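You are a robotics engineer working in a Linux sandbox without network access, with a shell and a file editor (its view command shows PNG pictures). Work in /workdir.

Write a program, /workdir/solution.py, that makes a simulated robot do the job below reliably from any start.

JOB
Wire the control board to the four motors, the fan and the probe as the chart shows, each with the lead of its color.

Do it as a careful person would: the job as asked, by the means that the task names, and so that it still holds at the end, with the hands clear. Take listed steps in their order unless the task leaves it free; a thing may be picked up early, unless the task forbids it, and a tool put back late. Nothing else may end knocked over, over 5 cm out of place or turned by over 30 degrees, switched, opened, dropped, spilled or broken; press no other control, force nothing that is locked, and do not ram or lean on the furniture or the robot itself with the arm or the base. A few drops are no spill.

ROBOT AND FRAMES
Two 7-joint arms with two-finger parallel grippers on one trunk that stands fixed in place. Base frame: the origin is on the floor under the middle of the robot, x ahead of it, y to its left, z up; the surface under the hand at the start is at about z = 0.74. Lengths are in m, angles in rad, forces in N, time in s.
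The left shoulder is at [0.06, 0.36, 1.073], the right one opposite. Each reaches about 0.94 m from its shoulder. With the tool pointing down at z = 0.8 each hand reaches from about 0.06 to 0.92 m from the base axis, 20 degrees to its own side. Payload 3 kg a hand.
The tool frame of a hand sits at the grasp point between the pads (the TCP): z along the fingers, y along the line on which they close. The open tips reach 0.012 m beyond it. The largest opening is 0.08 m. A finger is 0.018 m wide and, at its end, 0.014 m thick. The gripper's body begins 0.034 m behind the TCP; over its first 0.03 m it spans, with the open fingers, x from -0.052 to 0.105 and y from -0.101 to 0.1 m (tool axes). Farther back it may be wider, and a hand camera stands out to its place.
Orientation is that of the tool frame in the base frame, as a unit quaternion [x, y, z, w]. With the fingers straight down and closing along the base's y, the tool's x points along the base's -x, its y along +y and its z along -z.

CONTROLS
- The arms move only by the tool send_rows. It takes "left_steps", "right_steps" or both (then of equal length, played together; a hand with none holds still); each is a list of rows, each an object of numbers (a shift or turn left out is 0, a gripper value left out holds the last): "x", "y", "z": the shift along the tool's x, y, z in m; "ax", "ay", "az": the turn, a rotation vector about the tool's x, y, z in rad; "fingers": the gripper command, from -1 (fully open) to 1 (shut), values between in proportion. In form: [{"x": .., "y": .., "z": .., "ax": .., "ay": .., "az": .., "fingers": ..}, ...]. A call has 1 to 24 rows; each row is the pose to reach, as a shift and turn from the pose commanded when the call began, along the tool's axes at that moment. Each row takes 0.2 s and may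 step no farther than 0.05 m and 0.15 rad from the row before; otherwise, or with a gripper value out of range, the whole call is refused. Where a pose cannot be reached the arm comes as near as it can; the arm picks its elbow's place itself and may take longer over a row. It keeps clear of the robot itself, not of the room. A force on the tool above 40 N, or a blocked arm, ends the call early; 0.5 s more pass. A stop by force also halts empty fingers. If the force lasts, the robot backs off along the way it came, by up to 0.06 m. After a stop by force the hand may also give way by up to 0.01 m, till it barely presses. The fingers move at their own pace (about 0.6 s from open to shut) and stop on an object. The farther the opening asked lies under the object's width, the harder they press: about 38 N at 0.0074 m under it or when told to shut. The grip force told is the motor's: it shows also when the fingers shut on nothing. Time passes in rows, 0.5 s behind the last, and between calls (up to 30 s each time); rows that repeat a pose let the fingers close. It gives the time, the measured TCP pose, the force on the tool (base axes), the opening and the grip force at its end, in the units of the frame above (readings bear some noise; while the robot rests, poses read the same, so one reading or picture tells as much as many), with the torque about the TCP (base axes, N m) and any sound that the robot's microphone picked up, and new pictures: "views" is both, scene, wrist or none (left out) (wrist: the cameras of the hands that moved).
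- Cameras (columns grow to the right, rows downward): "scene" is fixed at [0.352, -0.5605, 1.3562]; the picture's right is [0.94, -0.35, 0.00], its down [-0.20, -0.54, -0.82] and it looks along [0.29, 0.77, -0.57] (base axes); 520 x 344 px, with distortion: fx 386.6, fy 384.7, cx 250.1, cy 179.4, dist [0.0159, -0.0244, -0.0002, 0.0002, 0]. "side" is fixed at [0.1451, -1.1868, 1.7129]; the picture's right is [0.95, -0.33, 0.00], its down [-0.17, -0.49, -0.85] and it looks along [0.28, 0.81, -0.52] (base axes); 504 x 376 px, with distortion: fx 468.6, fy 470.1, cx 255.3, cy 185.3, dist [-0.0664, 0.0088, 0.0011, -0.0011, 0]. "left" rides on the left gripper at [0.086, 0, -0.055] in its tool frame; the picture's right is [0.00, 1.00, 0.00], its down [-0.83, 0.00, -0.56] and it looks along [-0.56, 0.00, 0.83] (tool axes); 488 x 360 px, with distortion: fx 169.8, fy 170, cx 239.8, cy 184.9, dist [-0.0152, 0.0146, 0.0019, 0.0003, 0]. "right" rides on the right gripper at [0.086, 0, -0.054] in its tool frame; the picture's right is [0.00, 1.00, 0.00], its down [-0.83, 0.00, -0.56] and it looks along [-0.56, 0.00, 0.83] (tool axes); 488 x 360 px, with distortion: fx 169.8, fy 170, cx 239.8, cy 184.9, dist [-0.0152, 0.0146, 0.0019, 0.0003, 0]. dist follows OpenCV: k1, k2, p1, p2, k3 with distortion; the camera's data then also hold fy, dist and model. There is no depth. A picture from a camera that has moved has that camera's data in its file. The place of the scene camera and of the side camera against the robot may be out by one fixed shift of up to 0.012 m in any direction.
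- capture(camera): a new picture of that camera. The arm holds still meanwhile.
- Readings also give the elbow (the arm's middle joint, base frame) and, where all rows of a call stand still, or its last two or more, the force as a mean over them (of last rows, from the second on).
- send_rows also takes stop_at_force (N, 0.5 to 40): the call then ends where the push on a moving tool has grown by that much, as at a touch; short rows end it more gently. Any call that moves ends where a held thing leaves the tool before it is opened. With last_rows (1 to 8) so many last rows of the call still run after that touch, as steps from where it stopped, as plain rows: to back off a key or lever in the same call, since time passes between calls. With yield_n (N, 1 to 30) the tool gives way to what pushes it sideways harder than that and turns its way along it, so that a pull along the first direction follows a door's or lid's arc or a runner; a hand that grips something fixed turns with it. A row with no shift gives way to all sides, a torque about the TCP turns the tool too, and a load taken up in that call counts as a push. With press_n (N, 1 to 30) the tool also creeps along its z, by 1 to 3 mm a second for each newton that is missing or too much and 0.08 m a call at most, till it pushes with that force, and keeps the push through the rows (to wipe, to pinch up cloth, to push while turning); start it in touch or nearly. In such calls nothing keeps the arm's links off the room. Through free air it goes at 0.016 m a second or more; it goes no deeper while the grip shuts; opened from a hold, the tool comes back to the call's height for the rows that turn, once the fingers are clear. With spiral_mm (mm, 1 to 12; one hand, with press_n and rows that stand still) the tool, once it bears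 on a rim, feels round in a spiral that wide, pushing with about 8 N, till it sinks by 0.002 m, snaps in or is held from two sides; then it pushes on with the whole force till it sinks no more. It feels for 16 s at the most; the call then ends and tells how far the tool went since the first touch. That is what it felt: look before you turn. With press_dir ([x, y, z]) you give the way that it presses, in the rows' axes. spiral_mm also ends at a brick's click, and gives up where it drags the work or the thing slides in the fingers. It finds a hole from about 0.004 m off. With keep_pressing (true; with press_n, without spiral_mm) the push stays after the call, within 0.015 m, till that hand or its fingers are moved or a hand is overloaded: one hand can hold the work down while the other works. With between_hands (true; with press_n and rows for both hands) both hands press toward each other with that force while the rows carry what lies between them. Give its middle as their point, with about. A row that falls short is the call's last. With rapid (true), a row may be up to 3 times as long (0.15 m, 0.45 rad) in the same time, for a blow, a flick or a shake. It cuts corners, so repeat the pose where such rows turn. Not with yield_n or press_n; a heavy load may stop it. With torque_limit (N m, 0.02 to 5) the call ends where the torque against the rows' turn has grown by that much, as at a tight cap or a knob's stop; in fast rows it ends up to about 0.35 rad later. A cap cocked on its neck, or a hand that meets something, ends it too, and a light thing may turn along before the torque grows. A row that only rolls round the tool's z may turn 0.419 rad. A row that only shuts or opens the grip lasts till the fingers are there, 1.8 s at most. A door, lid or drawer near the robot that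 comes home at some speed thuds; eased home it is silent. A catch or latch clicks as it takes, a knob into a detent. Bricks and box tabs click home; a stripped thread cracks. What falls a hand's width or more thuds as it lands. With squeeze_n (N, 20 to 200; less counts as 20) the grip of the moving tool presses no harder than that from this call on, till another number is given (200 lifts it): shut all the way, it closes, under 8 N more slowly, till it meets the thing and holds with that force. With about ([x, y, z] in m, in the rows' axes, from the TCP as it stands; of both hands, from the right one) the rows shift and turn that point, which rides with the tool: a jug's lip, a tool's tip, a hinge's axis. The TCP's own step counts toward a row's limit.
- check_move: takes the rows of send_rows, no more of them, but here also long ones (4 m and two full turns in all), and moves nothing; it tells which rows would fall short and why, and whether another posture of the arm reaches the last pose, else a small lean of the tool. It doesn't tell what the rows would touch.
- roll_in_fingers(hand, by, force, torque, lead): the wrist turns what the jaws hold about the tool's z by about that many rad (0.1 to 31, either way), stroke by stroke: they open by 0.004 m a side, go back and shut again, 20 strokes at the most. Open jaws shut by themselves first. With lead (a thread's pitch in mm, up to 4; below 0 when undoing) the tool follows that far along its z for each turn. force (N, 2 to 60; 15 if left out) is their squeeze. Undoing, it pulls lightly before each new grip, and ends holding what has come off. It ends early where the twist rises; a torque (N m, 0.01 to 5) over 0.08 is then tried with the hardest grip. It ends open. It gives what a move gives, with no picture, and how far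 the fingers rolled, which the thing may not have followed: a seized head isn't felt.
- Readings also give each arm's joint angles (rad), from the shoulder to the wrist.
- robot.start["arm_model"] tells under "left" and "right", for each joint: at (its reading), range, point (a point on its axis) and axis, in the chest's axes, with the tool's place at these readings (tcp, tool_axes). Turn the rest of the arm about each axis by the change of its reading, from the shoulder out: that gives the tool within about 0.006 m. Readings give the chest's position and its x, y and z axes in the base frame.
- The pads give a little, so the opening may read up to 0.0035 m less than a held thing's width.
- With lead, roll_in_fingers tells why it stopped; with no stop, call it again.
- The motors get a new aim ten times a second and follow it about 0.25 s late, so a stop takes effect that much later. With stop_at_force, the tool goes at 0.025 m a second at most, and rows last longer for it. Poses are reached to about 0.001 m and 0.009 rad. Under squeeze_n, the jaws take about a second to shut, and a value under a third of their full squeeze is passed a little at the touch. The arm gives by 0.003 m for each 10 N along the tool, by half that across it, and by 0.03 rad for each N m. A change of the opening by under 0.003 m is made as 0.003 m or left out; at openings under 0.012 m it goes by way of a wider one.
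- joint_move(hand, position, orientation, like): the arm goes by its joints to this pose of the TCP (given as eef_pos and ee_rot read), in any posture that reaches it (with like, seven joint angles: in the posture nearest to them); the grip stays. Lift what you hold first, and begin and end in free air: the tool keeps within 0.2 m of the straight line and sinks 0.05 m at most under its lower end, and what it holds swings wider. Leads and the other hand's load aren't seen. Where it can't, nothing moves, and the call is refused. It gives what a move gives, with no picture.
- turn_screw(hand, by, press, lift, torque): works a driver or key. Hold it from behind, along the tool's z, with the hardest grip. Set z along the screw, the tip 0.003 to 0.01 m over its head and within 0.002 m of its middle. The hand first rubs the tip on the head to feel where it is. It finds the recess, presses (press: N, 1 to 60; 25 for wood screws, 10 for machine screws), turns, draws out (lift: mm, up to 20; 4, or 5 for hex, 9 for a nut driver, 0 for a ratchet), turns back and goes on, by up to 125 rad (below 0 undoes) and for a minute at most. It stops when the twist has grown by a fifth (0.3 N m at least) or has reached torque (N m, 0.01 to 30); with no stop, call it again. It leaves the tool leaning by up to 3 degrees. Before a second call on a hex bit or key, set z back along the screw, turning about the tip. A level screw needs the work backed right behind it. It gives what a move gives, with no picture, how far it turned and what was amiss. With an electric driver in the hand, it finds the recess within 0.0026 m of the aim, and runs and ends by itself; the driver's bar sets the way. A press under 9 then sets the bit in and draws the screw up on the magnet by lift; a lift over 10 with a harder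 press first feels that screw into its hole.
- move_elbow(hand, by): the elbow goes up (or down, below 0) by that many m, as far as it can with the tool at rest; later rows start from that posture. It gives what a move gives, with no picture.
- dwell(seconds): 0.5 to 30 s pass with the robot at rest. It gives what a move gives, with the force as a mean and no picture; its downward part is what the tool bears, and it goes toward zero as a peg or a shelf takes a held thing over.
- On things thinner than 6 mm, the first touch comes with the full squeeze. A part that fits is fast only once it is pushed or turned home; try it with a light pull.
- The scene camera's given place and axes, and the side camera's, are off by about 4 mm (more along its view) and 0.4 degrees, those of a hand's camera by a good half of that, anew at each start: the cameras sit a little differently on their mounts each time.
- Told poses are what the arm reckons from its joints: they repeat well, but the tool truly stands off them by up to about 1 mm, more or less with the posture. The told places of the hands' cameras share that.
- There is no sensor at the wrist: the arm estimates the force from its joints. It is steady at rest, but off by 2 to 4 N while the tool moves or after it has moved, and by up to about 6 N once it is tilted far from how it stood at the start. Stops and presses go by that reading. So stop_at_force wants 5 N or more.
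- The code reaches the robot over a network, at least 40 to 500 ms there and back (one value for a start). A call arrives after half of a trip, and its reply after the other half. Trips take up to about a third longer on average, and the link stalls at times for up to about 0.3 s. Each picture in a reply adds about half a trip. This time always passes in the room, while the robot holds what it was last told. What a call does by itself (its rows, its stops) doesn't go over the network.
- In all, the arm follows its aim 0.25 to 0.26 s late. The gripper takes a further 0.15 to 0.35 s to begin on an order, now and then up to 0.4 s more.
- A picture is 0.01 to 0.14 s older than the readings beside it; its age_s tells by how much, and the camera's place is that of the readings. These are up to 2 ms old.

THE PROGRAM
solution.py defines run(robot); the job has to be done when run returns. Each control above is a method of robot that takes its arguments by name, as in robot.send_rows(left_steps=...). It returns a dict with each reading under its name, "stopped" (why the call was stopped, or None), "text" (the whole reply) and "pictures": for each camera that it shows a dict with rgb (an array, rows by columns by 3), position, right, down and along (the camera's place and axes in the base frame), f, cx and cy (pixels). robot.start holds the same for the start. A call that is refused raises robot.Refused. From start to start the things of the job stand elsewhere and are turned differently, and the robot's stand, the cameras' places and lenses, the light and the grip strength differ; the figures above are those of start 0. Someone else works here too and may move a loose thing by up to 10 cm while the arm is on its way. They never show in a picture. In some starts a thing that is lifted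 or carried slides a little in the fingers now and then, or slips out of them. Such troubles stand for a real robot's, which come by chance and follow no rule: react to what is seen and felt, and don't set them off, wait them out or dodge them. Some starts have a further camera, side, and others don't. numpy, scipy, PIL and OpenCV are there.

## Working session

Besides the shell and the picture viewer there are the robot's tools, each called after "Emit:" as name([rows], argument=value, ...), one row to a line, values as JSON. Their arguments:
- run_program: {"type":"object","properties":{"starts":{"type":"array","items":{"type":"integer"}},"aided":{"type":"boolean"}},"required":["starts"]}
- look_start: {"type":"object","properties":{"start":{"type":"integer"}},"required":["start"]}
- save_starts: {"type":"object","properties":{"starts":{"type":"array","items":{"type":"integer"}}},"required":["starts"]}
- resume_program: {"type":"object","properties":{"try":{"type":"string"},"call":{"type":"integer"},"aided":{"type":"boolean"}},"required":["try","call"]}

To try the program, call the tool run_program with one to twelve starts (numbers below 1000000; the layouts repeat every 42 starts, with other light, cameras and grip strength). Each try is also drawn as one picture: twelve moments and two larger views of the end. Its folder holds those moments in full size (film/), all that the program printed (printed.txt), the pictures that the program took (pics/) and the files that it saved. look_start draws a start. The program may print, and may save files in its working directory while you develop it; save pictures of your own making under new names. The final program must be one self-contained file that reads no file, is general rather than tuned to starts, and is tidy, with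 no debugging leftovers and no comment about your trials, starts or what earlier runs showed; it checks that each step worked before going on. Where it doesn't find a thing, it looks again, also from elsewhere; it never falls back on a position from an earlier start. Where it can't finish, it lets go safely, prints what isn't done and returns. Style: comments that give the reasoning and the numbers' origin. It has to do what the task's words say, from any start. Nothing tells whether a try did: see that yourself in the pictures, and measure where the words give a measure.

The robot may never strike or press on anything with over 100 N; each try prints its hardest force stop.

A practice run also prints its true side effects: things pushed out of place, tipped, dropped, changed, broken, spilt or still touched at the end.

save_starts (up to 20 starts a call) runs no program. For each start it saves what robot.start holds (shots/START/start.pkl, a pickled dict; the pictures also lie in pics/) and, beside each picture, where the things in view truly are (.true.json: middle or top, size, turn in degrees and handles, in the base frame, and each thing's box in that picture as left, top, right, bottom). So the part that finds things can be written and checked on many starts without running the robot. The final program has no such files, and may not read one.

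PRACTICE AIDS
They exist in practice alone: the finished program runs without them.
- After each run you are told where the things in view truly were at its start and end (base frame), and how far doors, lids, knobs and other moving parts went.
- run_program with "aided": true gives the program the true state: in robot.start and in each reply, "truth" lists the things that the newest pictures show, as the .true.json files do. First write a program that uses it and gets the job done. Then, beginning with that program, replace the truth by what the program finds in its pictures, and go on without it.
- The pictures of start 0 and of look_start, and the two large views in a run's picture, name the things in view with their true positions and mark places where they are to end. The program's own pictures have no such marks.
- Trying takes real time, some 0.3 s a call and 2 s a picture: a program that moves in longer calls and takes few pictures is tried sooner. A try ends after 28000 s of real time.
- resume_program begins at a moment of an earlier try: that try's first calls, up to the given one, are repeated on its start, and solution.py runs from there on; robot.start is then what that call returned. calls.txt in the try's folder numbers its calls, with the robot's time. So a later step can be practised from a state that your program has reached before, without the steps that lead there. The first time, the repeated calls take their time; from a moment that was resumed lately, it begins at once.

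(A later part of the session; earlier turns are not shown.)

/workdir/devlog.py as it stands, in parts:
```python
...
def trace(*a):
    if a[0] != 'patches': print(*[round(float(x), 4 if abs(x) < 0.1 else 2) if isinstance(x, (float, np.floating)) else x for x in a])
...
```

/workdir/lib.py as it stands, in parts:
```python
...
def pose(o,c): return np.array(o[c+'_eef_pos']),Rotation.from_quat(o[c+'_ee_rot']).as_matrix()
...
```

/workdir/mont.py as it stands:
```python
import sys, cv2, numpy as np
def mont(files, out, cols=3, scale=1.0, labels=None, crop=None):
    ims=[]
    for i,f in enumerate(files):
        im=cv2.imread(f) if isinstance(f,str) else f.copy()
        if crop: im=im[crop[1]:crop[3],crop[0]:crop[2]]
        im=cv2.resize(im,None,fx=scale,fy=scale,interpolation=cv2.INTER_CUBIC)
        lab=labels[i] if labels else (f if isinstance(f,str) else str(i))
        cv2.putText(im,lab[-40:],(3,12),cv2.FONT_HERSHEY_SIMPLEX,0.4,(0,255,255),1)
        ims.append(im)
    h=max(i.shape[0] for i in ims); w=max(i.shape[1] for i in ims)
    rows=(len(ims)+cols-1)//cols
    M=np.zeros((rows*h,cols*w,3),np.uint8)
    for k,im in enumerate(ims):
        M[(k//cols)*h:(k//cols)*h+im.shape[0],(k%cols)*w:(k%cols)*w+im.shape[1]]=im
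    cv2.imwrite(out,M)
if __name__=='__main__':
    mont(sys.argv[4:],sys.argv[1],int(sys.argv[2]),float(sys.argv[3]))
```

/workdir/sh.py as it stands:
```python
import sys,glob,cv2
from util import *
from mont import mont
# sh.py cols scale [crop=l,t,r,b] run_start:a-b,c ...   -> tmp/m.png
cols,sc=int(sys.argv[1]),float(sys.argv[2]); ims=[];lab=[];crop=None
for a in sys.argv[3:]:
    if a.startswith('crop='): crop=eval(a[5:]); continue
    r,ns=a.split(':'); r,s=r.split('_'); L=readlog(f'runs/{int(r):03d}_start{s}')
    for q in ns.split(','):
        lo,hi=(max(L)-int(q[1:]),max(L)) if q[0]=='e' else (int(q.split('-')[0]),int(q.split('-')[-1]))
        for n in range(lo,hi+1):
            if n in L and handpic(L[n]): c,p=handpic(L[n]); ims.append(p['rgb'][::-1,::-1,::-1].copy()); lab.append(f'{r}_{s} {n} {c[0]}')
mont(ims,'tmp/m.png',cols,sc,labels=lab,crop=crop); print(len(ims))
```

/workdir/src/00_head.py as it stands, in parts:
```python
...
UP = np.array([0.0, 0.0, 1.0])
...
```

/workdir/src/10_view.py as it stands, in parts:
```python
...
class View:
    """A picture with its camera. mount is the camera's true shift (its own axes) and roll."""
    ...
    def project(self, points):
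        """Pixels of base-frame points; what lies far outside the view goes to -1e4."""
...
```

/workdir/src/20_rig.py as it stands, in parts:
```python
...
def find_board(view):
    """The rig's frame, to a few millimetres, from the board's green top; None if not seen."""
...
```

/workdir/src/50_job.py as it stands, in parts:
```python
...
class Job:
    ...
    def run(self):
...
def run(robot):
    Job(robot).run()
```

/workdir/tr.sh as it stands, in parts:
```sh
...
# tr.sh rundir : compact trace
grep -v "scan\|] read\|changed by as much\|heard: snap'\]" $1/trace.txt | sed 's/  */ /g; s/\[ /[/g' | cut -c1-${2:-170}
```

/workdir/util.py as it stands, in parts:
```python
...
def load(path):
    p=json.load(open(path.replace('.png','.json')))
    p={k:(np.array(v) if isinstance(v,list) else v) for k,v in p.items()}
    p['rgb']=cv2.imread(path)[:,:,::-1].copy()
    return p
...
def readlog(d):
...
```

```bash
cd /workdir; cat > tr.py <<'E'
import sys,re,glob
# tr.py run[_start] [all] : one line per attempt; only the troubled ones unless 'all'
for a in sys.argv[1:]:
    if not a[0].isdigit(): continue
    r=a.split('_')
    for d in sorted(glob.glob(f'runs/{int(r[0]):03d}_start{r[1] if len(r)>1 else "*"}')):
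        print('==',d); cur=[]; out=[cur]
        for l in open(d+'/trace.txt'):
            m=re.match(r'\[(\d+)\] +(.*)',l)
            if not m: out.append([l.rstrip()+' SNAG']); continue
            n,t=m.groups(); t=re.sub(r' +',' ',t).replace('[ ','[').replace(' ]',']')
            if t.startswith(('scan','read','cost')) or 'changed by as much' in t or "['heard: snap']" in t: continue
            if t.startswith(('CONNECT','RESULT','CHECK')): cur=[]; out.append(cur)
            if t.startswith('landing'): t='land '+re.findall(r'\[([^\[\]]*)\]',t)[0]
            if t.startswith(('lying','put')): t=re.sub(r'\[[^\]]*\]',lambda m:re.sub(r'\.\d*','',m.group()),t)
            if t=='grip 0.0 0.0 0.0' or re.match(r'gap 0.01(5[0-4]?|49)$',t) or t=='cords 0 0': continue
            t=t.replace('CONNECT ','').replace('the force on the tool passed its limit','').replace(' (the readings are from after the stop); the commanded pose is now the measured one','').replace('False','F').replace('True','T')
            cur.append((f'{n}:' if t.startswith(('lying','held','left','right','SNAG')) else '')+t[:200])
        for c in out:
            s=' | '.join(c)
            if 'all' in sys.argv or 'RESULT' in s or ('res' not in sys.argv and ('SNAG' in s or 'stopped' in s or 'reach' in s or s.count('held')>1)): print(s)
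E
python tr.py 9
```

```text
== runs/009_start0
green 0.17 left T | 60:lying green [-148 57 -23] [31 -1 -1] 0.96 0.89 | cords 47 19 | land 10., -40., 30. | 69:held [7. -0. 1.7] [-0.3 -0.3] 0.86 socket [-0. 0.2 0.] 0.89 | put [-123 145 -11] -0.0201 | 72:SNAG green the plug has slipped
white -0.09 left T | 91:lying white [-154 -160 -22] [-29 -13 -1] 0.97 0.73 | 96:held [2.1 -0.4 1.] [-0. -3.4] 0.56 socket [-0. -0.2 0.] 0.87 | push 16 F [7.2 0.2 -1.8] | push 30 F [9.7 -0.1 -3.1] | push 30 F [9.7 -0.1 -3.1] | 102:held [1.9 0.8 -0.4] [-0.1 -0.2] 0.58 socket [0. 0.2 0.4] 0.73 | put [-105 105 -11] -0.0201 | 105:SNAG white the plug has slipped
white -0.32 right T | 124:lying white [-181 -217 -20] [-72 -22 1] 0.96 0.59 | gap 0.0147 | 129:held [1.2 -0.3 -0.9] [-0. 3.7] 0.61 socket [-0. 0.4 1.4] 0.76 | push 16 F [7.3 0.3 -1.8] | push 30 F [8.3 0.8 -1.8] | push 30 F [8.5 0.9 -1.] | 135:held [0.1 -0.1 -0.3] [-0.4 4.7] 0.5 socket [-0. 0.2 0.4] 0.86 | put [-147 -270 -11] -0.0201 | 138:SNAG white the plug has slipped
white -0.32 right T | 171:lying white [-144 -271 -15] [-31 -11 -4] 0.93 0.62 | land 8., -40., 0. | gap 0.0147 | 180:held [0.4 -0.5 0.4] [0.6 -0.6] 0.36 socket [-0. 0.2 0.4] 0.75 | put [-165 -345 -11] -0.0201 | 183:SNAG white the plug has slipped
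white -0.32 right T | 202:lying white [-134 -372 -17] [-69 -19 0] 0.95 0.6 | gap 0.0147 | 207:held [-0.4 -0.6 0.2] [0.1 5.2] 0.39 socket [0. 0. 3.6] 0.59 | put [-106 -315 -11] -0.0201 | 210:SNAG white the plug has slipped
white -0.09 left T | 215:left [10.6 -4.5 0.2] [2.8, 1.3, 2.1] 0.0282 ['the left forearm leant on something, up to 27 N', 'stopped in row 20 (left hand): the arm was blocked (forearm on something outside); the commanded pose i | 215:SNAG white the left hand was stopped | 216:left [0. 0.3 0.] [2.9, 1.4, 2.0] 0.0282 ['the left forearm leant on something, up to 15 N'] | 217:left [0.2 0.5 -0.1] [2.9, 1.6, 0.4] 0.08 ['the left forearm leant on something, up to 15 N']
white -0.09 left T | 219:left [53.7 -47.3 0.4] [1.5, 0.7, 2.9] 0.0278 ['the left forearm leant on something, up to 31 N', 'stopped in row 17 (left hand): the arm was blocked (forearm on something outside); the commanded pose  | 219:SNAG white the left hand was stopped
green 0.17 left T | 224:lying green [-149 77 -22] [86 -2 1] 0.93 0.81 | cords 0 141 | land 12.5, -55. , 30. | 233:held [5.4 0.1 1.] [0.2 0.6] 0.81 socket [-0. 0.2 0.] 0.85 | put [-123 190 -11] -0.0201 | 236:SNAG green the plug has slipped
white -0.09 left T | 255:left [6. -1. 0.9] [0.8, 1.8, 3.4] 0.0275 ['left hand out of reach, approached as far as the arm can: row 2 (row 2: joint 1, 4 at its end (1 is at the shoulder); short by 0.006 m and 0.0 rad)'] | 255:SNAG white the left hand fell short | 256:left [6.1 -1. 0.9] [1.0, 1.9, 3.7] 0.0275 [] | 257:left [6.5 -1. 1.1] [0.9, 2.3, 2.8] 0.08 []
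Traceback (most recent call last): SNAG
  File "solution.py", line 1043, in run SNAG
    _run(lg) SNAG
  File "solution.py", line 1015, in run SNAG
    Job(robot).run() SNAG
  File "solution.py", line 998, in run SNAG
    option = self.choose() SNAG
  File "solution.py", line 804, in choose SNAG
    self.scan(min(x - 0.04, -0.13), y) SNAG
  File "solution.py", line 756, in scan SNAG
    view = self.overview = self.look(self.pose(x, y, height)) SNAG
  File "solution.py", line 712, in look SNAG
    return self.take(arm).look(pose) SNAG
  File "solution.py", line 644, in look SNAG
    self.travel(pose, gap=gap, settle=2, views="wrist") SNAG
  File "solution.py", line 638, in travel SNAG
    self.reach(*([here.shifted(rise * UP)] if rise > 0.01 else []), pose, **options) SNAG
  File "solution.py", line 632, in reach SNAG
    raise Snag(f"the {self.name} hand fell short") SNAG
<run_path>.Snag: the left hand fell short SNAG
 SNAG
== runs/009_start10
blue -0.17 left T | 46:lying blue [-42 48 -22] [-28 -9 -0] 0.9 0.81 | grip 0.0 0.0 0.17 | put [-105 -55 -11] -0.0738 | 52:SNAG blue the plug has to be taken anew
orange -0.054 left T | 71:lying orange [-58 -330 -23] [14 -10 0] 0.85 0.69 | grip 0.0 0.0 -0.17 | cords 9 5 | land 8., -40., 0. | put [-125 -129 -11] -0.0738 | 81:SNAG orange the plug has to be taken anew
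orange -0.24 right T | 87:lying orange [-46 -383 -22] [-31 -3 0] 0.91 0.86 | grip 0.0 0.25 0.0 | put [-143 -261 -11] 14.25 | 93:SNAG orange the plug has to be taken anew
red 0.09 left T | 128:lying red [-90 188 -23] [1 -2 -1] 0.83 0.75 | cords 44 42 | land 10., -40., -30. | 137:held [3.9 -0.6 2.3] [-0.9 0.6] 0.75 socket [0. 4. -1.4] 0.48 | put [-104 120 -11] -0.0738 | 140:SNAG red the socket is hidden
blue -0.018 left T | 145:lying blue [-68 -5 -22] [-28 -7 1] 0.91 0.81 | grip 0.0 0.25 0.0 | put [-184 -64 -11] 14.25 | 151:SNAG blue the plug has to be taken anew
blue -0.018 left T | 170:lying blue [-180 -63 -23] [15 -1 3] 0.91 0.86 | cords 0 37 | land 11., -40., 30. | gap 0.0027 | put [-123 -18 -11] -0.0738 | 180:SNAG blue the plug has to be taken anew
red 0.09 left T | 185:lying red [-74 100 -23] [-12 -2 2] 0.96 0.92 | land 9., -40., 0. | 194:held [-0.6 -0.4 0.7] [-2.1 0.8] 0.86 socket [-0. 3.6 -4.] 0.42 | put [-124 150 -11] -0.0738 | 197:SNAG red the socket is hidden
orange -0.054 left T | 220:lying orange [-123 -136 -23] [40 -2 -0] 0.8 0.82 | cords 73 20 | land 10., -40., -30. | 229:held [-0. -0.1 -0.3] [-0.5 1.9] 0.92 socket [0. -0.2 -0.2] 0.48 | put [-184 -24 -11] -0.0738 | 232:SNAG orange the socket is hidden
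RESULT 12 {-0.175: 1, -0.054: 2, -0.245: 1, 0.09: 2, -0.018: 2} 657.8
== runs/009_start23
blue -0.018 right F | 32:lying blue [-42 -137 -24] [-4 -4 -1] 0.87 0.84 | put [-104 -33 -11] -0.24 | 38:SNAG blue the plug has to be taken anew
blue -0.018 left T | 46:lying blue [-95 -32 -21] [19 -7 1] 0.77 0.86 | land 14.3, -70. , 15. | gap 0.0 | 52:SNAG blue the fingers shut on nothing
green 0.17 left T | 105:lying green [-74 55 -23] [15 -2 2] 0.96 0.86 | 110:held [0.4 -0.2 0.1] [-0.1 -0.7] 0.5 socket [-0. 0.2 0.] 0.89 | put [-123 175 -11] -0.24 | 113:SNAG green the plug has slipped
blue -0.17 left T | 121:lying blue [-47 -9 -21] [34 -7 0] 0.8 0.84 | grip 0.0 -0.25 0.0 | cords 14 0 | land 8.5, -40. , 15. | put [-124 -173 -11] -14.56 | 131:SNAG blue the plug has to be taken anew
green 0.17 left T | 138:lying green [-113 178 -23] [42 -4 2] 0.91 0.86 | land 11., -40., 0. | 147:held [-0.1 -0.3 -0.2] [-1. -0.9] 0.5 socket [0. 0.4 -0.4] 0.85 | put [-124 235 -11] -0.24 | 150:SNAG green the plug has slipped
blue -0.17 right T | 191:lying blue [-59 -101 -20] [-25 -11 17] 0.68 0.8 | cords 0 5 | land 11., -40., -30. | gap 0.0 | 197:SNAG blue the fingers shut on nothing
yellow 0.24 left T | 206:lying yellow [-16 336 -22] [46 0 -3] 0.71 0.7 | grip -0.026 -0.5 -0.3 | cords 334 107 | land 10., -40., 30. | 211:SNAG yellow the left hand was stopped
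white -0.09 right F | 239:SNAG white the plug is no longer there
yellow 0.24 left T | 246:SNAG yellow the plug is no longer there
blue -0.17 left T | 254:lying blue [-19 -36 -20] [174 18 -9] 0.56 0.49 | 254:SNAG blue there is no room for the hand
orange -0.24 right T | 263:lying orange [-134 -281 -23] [-26 -2 9] 0.9 0.69 | cords 7 7 | land 10., -40., -30. | 270:right [33.2 17.3 5.4] [1.3, -0.3, -1.9] 0.0151 ['heard: pop', 'stopped in row 6 (right hand):  at 41 N'] | 270:SNAG orange the right hand was stopped
white -0.09 right T | 280:lying white [-33 -315 -23] [-32 -5 -3] 0.9 0.84 | grip 0.0 0.5 0.17 | land 8., -40., 0. | put [-103 -121 -11] 28.41 | 290:SNAG white the plug has to be taken anew
RESULT 7 {-0.018: 2, 0.175: 2, -0.175: 3, 0.245: 2, -0.09: 2, -0.245: 1} 811.0
== runs/009_start7
white -0.09 left T | 43:lying white [-103 -173 -23] [-14 -1 1] 0.96 0.79 | cords 0 7 | land 9., -40., 0. | gap 0.0027 | put [-123 -90 -11] -0.0073 | 53:SNAG white the plug has to be taken anew
blue -0.17 left T | 58:lying blue [-99 -126 -23] [-34 -2 1] 0.93 0.87 | cords 0 31 | land 10., -40., -30. | gap 0.0 | 64:SNAG blue the fingers shut on nothing
blue -0.17 left T | 69:lying blue [-61 -109 -23] [-24 -2 0] 0.92 0.85 | cords 0 74 | land 10., -40., -30. | gap 0.0 | 75:SNAG blue the fingers shut on nothing
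orange -0.054 right F | 157:lying orange [-67 -314 -23] [-10 -2 1] 0.91 0.87 | put [-123 -39 -11] -0.0073 | 163:SNAG orange the plug has to be taken anew
white -0.32 right T | 168:lying white [-84 -230 -20] [-23 -17 -0] 0.95 0.68 | gap 0.0146 | 173:held [5.6 -0.2 -0.5] [-0.1 0.9] 0.61 socket [-0. -0. 0.4] 0.76 | put [-166 -330 -11] -0.0073 | 176:SNAG white the plug has slipped
orange -0.054 left T | 196:lying orange [-120 -40 -22] [39 -2 -1] 0.89 0.85 | land 10., -40., 30. | gap 0.0024 | put [-144 -129 -11] -0.0073 | 206:SNAG orange the plug has to be taken anew
white -0.32 right T | 212:lying white [-147 -340 -20] [-55 -16 2] 0.96 0.57 | land 8., -40., 0. | gap 0.0146 | 221:held [3.3 -0.1 -0.3] [0.2 1.1] 0.5 socket [-0. -0. 0.6] 0.81 | put [-106 -300 -11] -0.0073 | 224:SNAG white the plug has slipped
blue -0.17 left F | 230:lying blue [-20 -73 -23] [-1 -1 1] 0.93 0.89 | cords 0 24 | land 14.3, -70. , 15. | 235:SNAG blue the left hand was stopped | 238:left [-2.3 -0.5 -3.2] [1.1, -1.6, -0.8] 0.0799 []
white -0.32 right T | 241:lying white [-100 -312 -21] [-39 -17 0] 0.88 0.61 | 246:held [0.5 -0.8 1.2] [-0.5 -3.2] 0.47 socket [-0. -0. 0.4] 0.79 | put [-126 -225 -11] -0.0073 | 249:SNAG white the plug has slipped
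white -0.09 left T | 255:lying white [-13 -35 -20] [58 -6 -9] 0.77 0.86 | 255:SNAG white there is no room for the hand
blue -0.17 left F | 260:lying blue [-21 -83 -23] [-8 2 2] 0.94 0.77 | cords 0 25 | land 10., -40., 15. | 266:left [-8.7 -4.2 0.1] [-8.8, -3.4, 0.0] 0.019 ['stopped in row 1 (left hand):  at 42 N'] | gap 0.019 | 267:left [38.9 -26.9 -5.5] [-4.1, -1.1, 1.6] 0.016 ['stopped in row 2 (left hand):  at 40 N'] | 267:SNAG blue the left hand was stopped
white -0.09 right F | 275:lying white [-419 -449 -23] [85 -0 -0] 0.38 0.15 | 276:right [14.3 7. -0.2] [-0.2, -1.0, -0.4] 0.0279 ["right hand out of reach, approached as far as the arm can: row 15 (row 15: the arm would meet the robot's body; short by 0.002 m and 0.052 rad)"] | 276:SNAG white the right hand fell short | 277:right [14.4 7.3 -0.1] [0.0, -0.7, -0.4] 0.0279 [] | 278:right [-47.3 164.4 -152.1] [0.0, -0.6, -0.3] 0.0279 ["right hand out of reach, approached as far as the arm can: row 1 (row 1: the arm would meet the robot's body; short by 0.021 m and 0.14 rad)"]
Traceback (most recent call last): SNAG
  File "solution.py", line 1043, in run SNAG
    _run(lg) SNAG
  File "solution.py", line 1015, in run SNAG
    Job(robot).run() SNAG
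  File "solution.py", line 1009, in run SNAG
    self.face_views() SNAG
  File "solution.py", line 727, in face_views SNAG
    view = self.look(self.pose(-back, np.mean(group), height)) SNAG
  File "solution.py", line 712, in look SNAG
    return self.take(arm).look(pose) SNAG
  File "solution.py", line 696, in take SNAG
    other.travel(other.rest) SNAG
  File "solution.py", line 638, in travel SNAG
    self.reach(*([here.shifted(rise * UP)] if rise > 0.01 else []), pose, **options) SNAG
  File "solution.py", line 632, in reach SNAG
    raise Snag(f"the {self.name} hand fell short") SNAG
<run_path>.Snag: the right hand fell short SNAG
 SNAG
```

```bash
cd /workdir; python sh.py 4 0.8 9_7:41,56,67,194,228 9_23:44,189,204,252,261 9_10:137,168,194,229 9_0:58,222; cp tmp/m.png tmp/m1.png; python - <<'E'
from util import *
L=readlog('runs/009_start0')
for n in [0,10,20,60,91,100,110,140,150,160,186,190,212,213,214,215,219,224,250,255]:
    print(n,L[n]['left_eef_pos'],L[n]['left_joint angles'],L[n]['left_elbow'])
E
```

```text
16
0 [0.4785, 0.4415, 1.0864] [-0.218, -0.38, 0.023, 2.429, 0.009, 1.093, -0.201] [0.021, 0.3492, 1.397]
10 [0.589, 0.5005, 0.9288] [-0.682, 0.143, 0.414, 2.402, 0.044, 0.356, -0.319] [0.174, 0.4099, 1.3748]
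20 [0.7371, 0.234, 0.7801] [0.168, 0.775, 0.014, 1.799, -0.143, 0.337, 0.305] [0.336, 0.3119, 1.241]
60 [0.567, 0.2774, 0.8276] [0.3, 0.33, -0.175, 2.45, -0.559, 0.164, 1.136] [0.2359, 0.321, 1.346]
91 [0.6131, 0.0781, 0.8271] [-0.068, 0.607, 0.487, 2.082, -0.73, 0.321, 0.459] [0.3019, 0.3379, 1.291]
100 [0.7369, 0.0897, 0.7761] [0.227, 0.883, 0.148, 1.637, -0.744, 0.342, 0.97] [0.346, 0.2822, 1.2099]
110 [0.6336, 0.1829, 0.828] [-0.346, 0.592, 0.571, 2.157, -0.632, 0.293, 0.038] [0.2952, 0.3969, 1.2961]
140 [0.4513, 0.5288, 0.9796] [-0.014, -0.347, -0.447, 2.756, -0.075, 0.461, -0.391] [0.022, 0.395, 1.3949]
150 [0.7291, 0.125, 0.7817] [0.208, 0.838, 0.143, 1.651, -0.33, 0.504, 0.574] [0.341, 0.2888, 1.224]
160 [0.6449, 0.3508, 0.7573] [-0.187, 0.648, 0.155, 2.18, -0.251, 0.099, -0.054] [0.314, 0.395, 1.276]
186 [0.449, 0.5295, 0.9789] [-0.454, -0.318, 0.037, 2.754, 0.269, 0.476, -0.646] [0.043, 0.3479, 1.3989]
190 [0.4491, 0.5297, 0.9789] [-0.454, -0.318, 0.037, 2.754, 0.269, 0.476, -0.648] [0.043, 0.3479, 1.3989]
212 [0.449, 0.5295, 0.9789] [-0.452, -0.318, 0.035, 2.754, 0.267, 0.476, -0.646] [0.043, 0.3479, 1.3989]
213 [0.4487, 0.5299, 0.979] [-0.452, -0.319, 0.033, 2.754, 0.267, 0.478, -0.648] [0.042, 0.348, 1.3991]
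214 [0.6375, 0.2701, 0.8529] [-0.241, 0.475, 0.443, 2.084, -0.744, 0.702, 1.932] [0.273, 0.3762, 1.3201]
215 [0.4434, 0.3354, 0.8532] [-1.681, 0.6, 1.395, 2.759, -0.92, 0.417, -0.738] [0.1201, 0.5581, 1.3251]
219 [0.485, 0.4093, 0.8534] [-1.653, 0.539, 1.264, 2.658, -0.874, 0.346, -0.496] [0.123, 0.549, 1.3311]
224 [0.5509, 0.2441, 0.8282] [0.415, 0.339, -0.143, 2.337, -0.417, 0.545, 2.077] [0.231, 0.2969, 1.3441]
250 [0.7409, 0.3544, 0.8249] [-0.227, 0.674, 0.225, 1.88, -0.367, 0.353, 0.264] [0.3181, 0.3999, 1.2698]
255 [0.339, 0.3975, 0.8289] [-2.857, 0.129, 2.798, 3.035, 1.005, 0.232, -2.162] [0.1031, 0.3762, 1.3958]
```

View /workdir/tmp/m1.png

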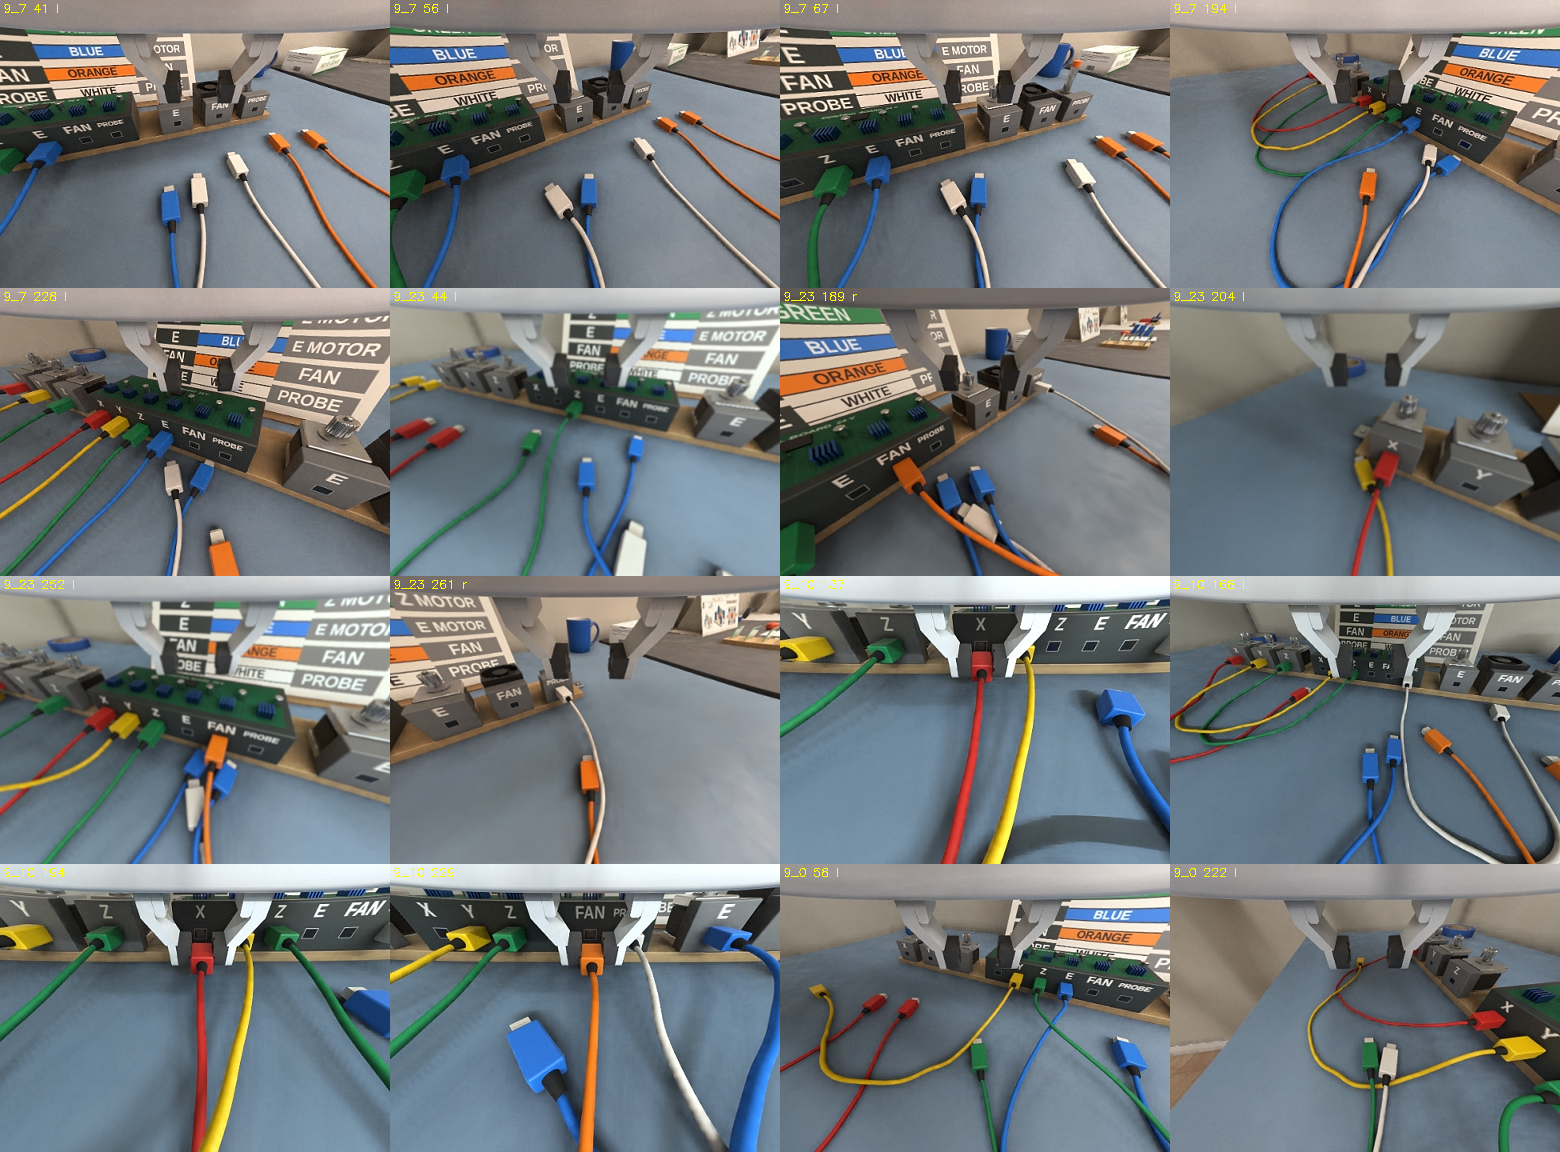

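```bash
cd /workdir
python - <<'E'
from lib import *
L=readlog('runs/009_start0')
for n in [214,215,216,217,218,219,220]:
    p,R=pose(L[n],'left'); print(n,L[n]['time'],p,np.degrees(Rotation.from_matrix(R@np.diag([-1,1,-1])).as_euler('ZYX')),L[n]['left_elbow'],[l for l in L[n]['text'].split('\n') if 'leant' in l])
import os; print(sorted(os.listdir('runs/009_start0/film')))
ims=[]
for c in ['side','scene']:
    v=View(L[0]['pictures'][c]); im=v.pixels[:,:,::-1].copy()
    for n in [215,219]:
        p,R=pose(L[n],'left'); P=v.project(np.array([[.06,.36,1.073],L[n]['left_elbow'],p-0.207*R[:,2],p])).astype(np.int32); cv2.polylines(im,[P],False,(0,0,255),1)
    ims.append(im)
fs=sorted(glob.glob('runs/009_start0/film/*'))
ims+=[cv2.resize(cv2.imread(f),(520,344)) for f in fs[-3:-1]]
ims+=[L[n]['pictures']['left']['rgb'][::-1,::-1,::-1].copy() for n in (0,214)]
mont(ims,'tmp/m.png',3,1)
E
```

```text
214 441.0 [0.64 0.27 0.85] [ 67.79 -14.98   0.04] [0.273, 0.3762, 1.3201] []
215 445.6 [0.44 0.34 0.85] [-74.11 -15.02   0.7 ] [0.1201, 0.5581, 1.3251] ['the left forearm leant on something, up to 27 N']
216 446.6 [0.44 0.34 0.85] [-74.01 -15.03   0.68] [0.1201, 0.5581, 1.3251] ['the left forearm leant on something, up to 15 N']
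217 449.6 [0.57 0.26 0.93] [  0.07 -15.06   0.34] [0.1688, 0.3871, 1.3798] ['the left forearm leant on something, up to 15 N']
218 452.5 [0.64 0.27 0.85] [ 66.85 -15.24   0.14] [0.2779, 0.3961, 1.3139] []
219 457.3 [0.48 0.41 0.85] [-50.2  -14.87   0.5 ] [0.123, 0.549, 1.3311] ['the left forearm leant on something, up to 31 N']
220 458.3 [0.49 0.41 0.85] [-50.21 -14.82   0.6 ] [0.1241, 0.5489, 1.3322] []
['00_0s.png', '01_27s.png', '02_51s.png', '03_83s.png', '04_110s.png', '05_139s.png', '06_173s.png', '07_217s.png', '08_270s.png', '09_356s.png', '10_441s.png', '11_539s.png']
```

View /workdir/tmp/m.png

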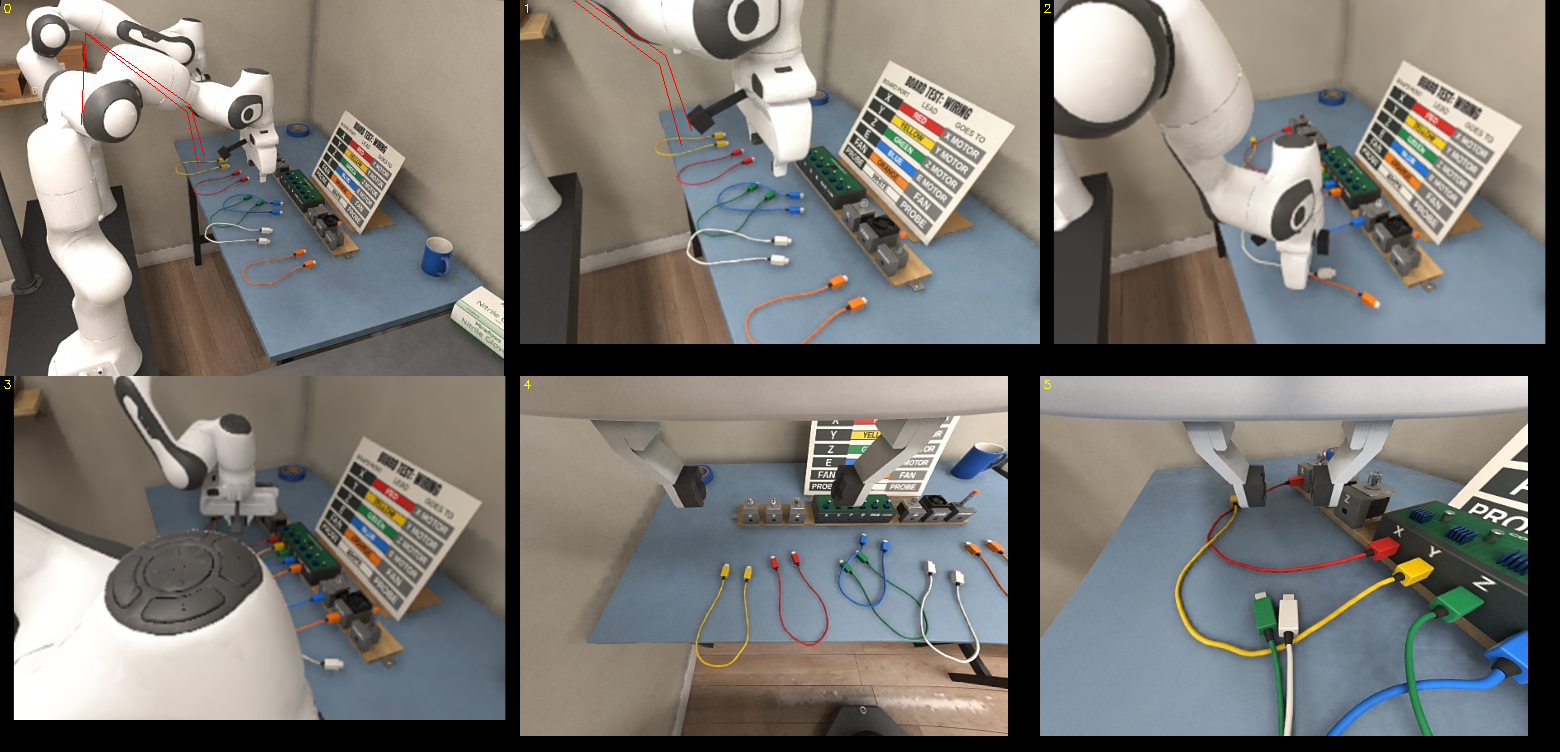

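```bash
cd /workdir; cat > t_elbow.py <<'E'
from lib import *
import sys
for d in sorted(sum((glob.glob(f'runs/{int(a):03d}_*') for a in sys.argv[1:]),[])):
    L=readlog(d)
    if len(L)<50: continue
    r=[]
    for c,s in (('left',1),('right',-1)):
        S=[]
        for n,o in L.items():
            p,R=pose(o,c); w=p-0.207*R[:,2]-[.06,s*.36,1.073]; l=np.cross(UP,w); l/=np.linalg.norm(l)
            S.append([n,s*(np.array(o[c+'_elbow'])-[.06,s*.36,1.073])@l,s*o[c+'_elbow'][1],o[c+'_elbow'][0],p[0],p[1],np.degrees(Rotation.from_matrix(R@np.diag([-1,1,-1])).as_euler('ZYX')[0])])
        S=np.array(S); r+=[c,S[S[:,1].argmax()],round(S[:,1].min(),2)]
    print(d[5:],*r)
E
python t_elbow.py 8 9; python - <<'E'
from mont import mont
import os
fs=[f for s in range(40) if os.path.exists(f:=f'shots/{s}/pics/000_side.png')]
mont(fs,'tmp/m.png',6,0.5,labels=[f.split('/')[1] for f in fs]); print(len(fs))
E
```

```text
008_start1 left [164.     0.12   0.46  -0.01   0.45   0.53   0.05] -0.16 right [11.    0.06  0.41 -0.01  0.45 -0.43  0.09] -0.04
008_start7 left [199.     0.18   0.52  -0.03   0.45   0.53   0.22] -0.13 right [77.    0.08  0.43 -0.01  0.45 -0.43  0.35] -0.08
009_start0 left [215.     0.19   0.56   0.12   0.44   0.34 -74.11] -0.08 right [208.     0.06   0.32   0.31   0.65  -0.14   0.1 ] -0.03
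009_start10 left [317.     0.18   0.52  -0.03   0.45   0.53   0.  ] -0.21 right [272.     0.05   0.4   -0.     0.45  -0.43   0.09] -0.01
009_start23 left [295.     0.13   0.47  -0.01   0.45   0.53  -0.22] -0.09 right [90.    0.1   0.45 -0.01  0.45 -0.43 -0.35] -0.04
009_start7 left [261.     0.12   0.38   0.35   0.73   0.12  -8.13] -0.07 right [276.     0.13   0.47   0.18   0.4   -0.27  59.33] -0.06
40
```

View /workdir/tmp/m.png

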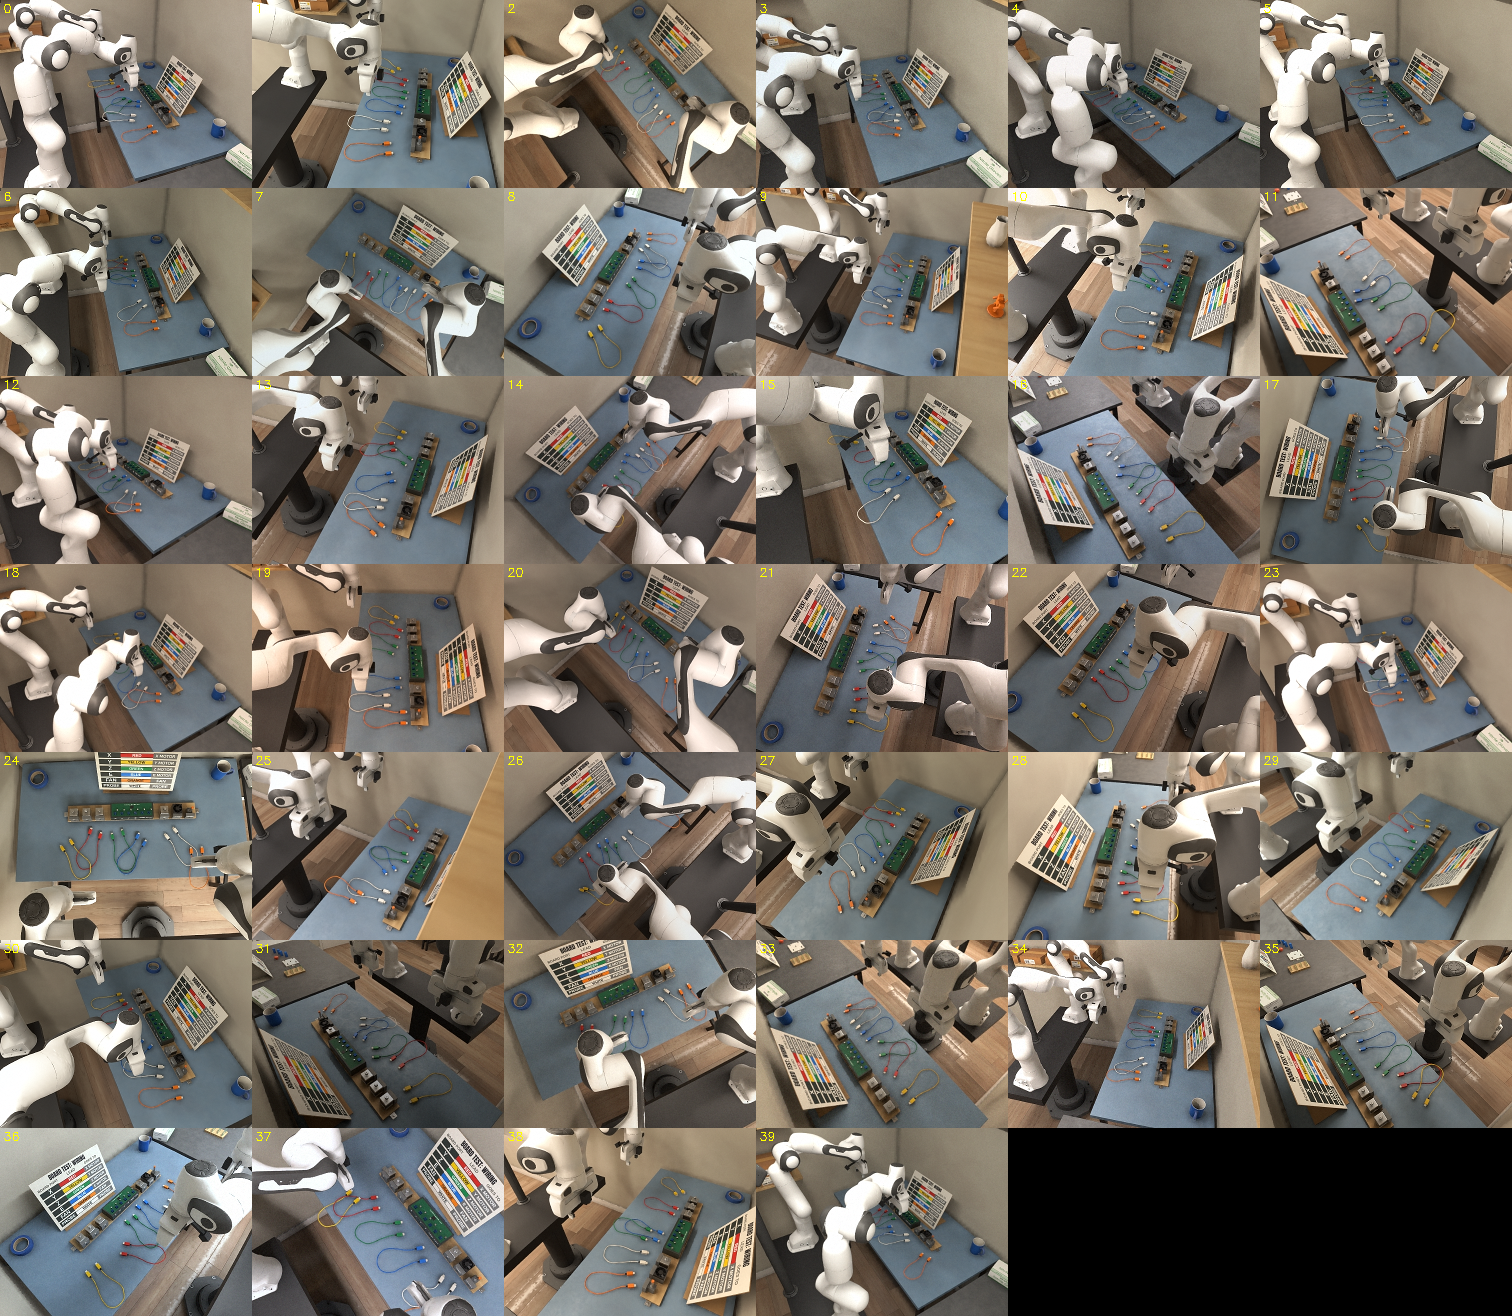

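```bash
cd /workdir; python - <<'E'
from lib import *
ims=[];lab=[]
for s in [34,5,19,7,18,39]:
    S=pickle.load(open(f'shots/{s}/start.pkl','rb'))
    rig=None
    for c in ['left','side','scene','right']:
        rig=rig or find_board(View(S['pictures'][c]))
    d=np.r_[np.round((rig.origin[:2]-[.758,.18])/0.05)*0.05,0]
    v=View(S['pictures']['side']); im=v.pixels[:,:,::-1].copy()
    for y in (0.56,0.66,0.76,0.86):
        P=v.project(d+np.array([[.12,y,1.325],[.12,y,1.1]])).astype(np.int32); cv2.polylines(im,[P],False,(0,0,255),1)
    ims.append(im); lab.append(f'{s} {d}')
mont(ims,'tmp/m.png',3,1,labels=lab)
E
```

```text
(no output)
```

View /workdir/tmp/m.png

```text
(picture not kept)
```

```bash
cd /workdir
python - <<'E'
from lib import *
L=readlog('runs/008_start7'); c='left'; s=1; last=None; out=[]
for n,o in L.items():
    p,R=pose(o,c); w=p-0.207*R[:,2]-[.06,s*.36,1.073]; l=np.cross(UP,w); l/=np.linalg.norm(l)
    sw=s*(np.array(o[c+'_elbow'])-[.06,s*.36,1.073])@l
    if last is None or abs(sw-last)>0.035:
        last=sw; e=Rotation.from_matrix(R@np.diag([-1,1,-1])).as_euler('ZYX'); j=o[c+'_joint angles']
        out.append(f"{n}: p {p[0]:.2f} {p[1]:.2f} {p[2]:.2f} yaw {np.degrees(e[0]):.0f} sw {sw:.2f} ey {o[c+'_elbow'][1]:.2f} j {j[0]:.1f} {j[1]:.1f} {j[2]:.1f} {j[4]:.1f}")
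print('\n'.join(out))
E
```

```text
0: p 0.47 0.31 1.04 yaw 0 sw -0.01 ey 0.36 j 0.1 -0.4 0.1 0.0
6: p 0.79 0.42 0.82 yaw 0 sw 0.06 ey 0.44 j -0.4 0.8 0.3 -0.4
8: p 0.45 0.53 0.98 yaw -0 sw -0.03 ey 0.32 j -0.7 -0.3 0.3 0.4
13: p 0.64 0.48 0.93 yaw -0 sw 0.03 ey 0.42 j -0.6 0.3 0.4 -0.1
37: p 0.45 0.53 0.98 yaw -0 sw -0.03 ey 0.33 j -0.7 -0.3 0.3 0.4
48: p 0.70 0.10 0.83 yaw 37 sw 0.09 ey 0.32 j -0.0 0.8 0.5 -0.9
59: p 0.45 0.53 0.98 yaw 0 sw -0.08 ey 0.28 j -1.1 -0.4 0.7 0.7
84: p 0.69 0.09 0.78 yaw 0 sw -0.13 ey 0.13 j -2.1 -0.9 2.5 0.9
100: p 0.45 0.53 0.98 yaw 0 sw -0.07 ey 0.29 j -1.0 -0.4 0.6 0.6
122: p 0.67 0.22 0.93 yaw 0 sw 0.09 ey 0.41 j -0.6 0.4 0.8 -0.7
189: p 0.69 0.27 0.76 yaw 0 sw 0.13 ey 0.45 j -0.5 0.9 0.6 -1.2
197: p 0.45 0.53 0.98 yaw 0 sw 0.18 ey 0.52 j -2.5 0.7 2.0 -0.8
```

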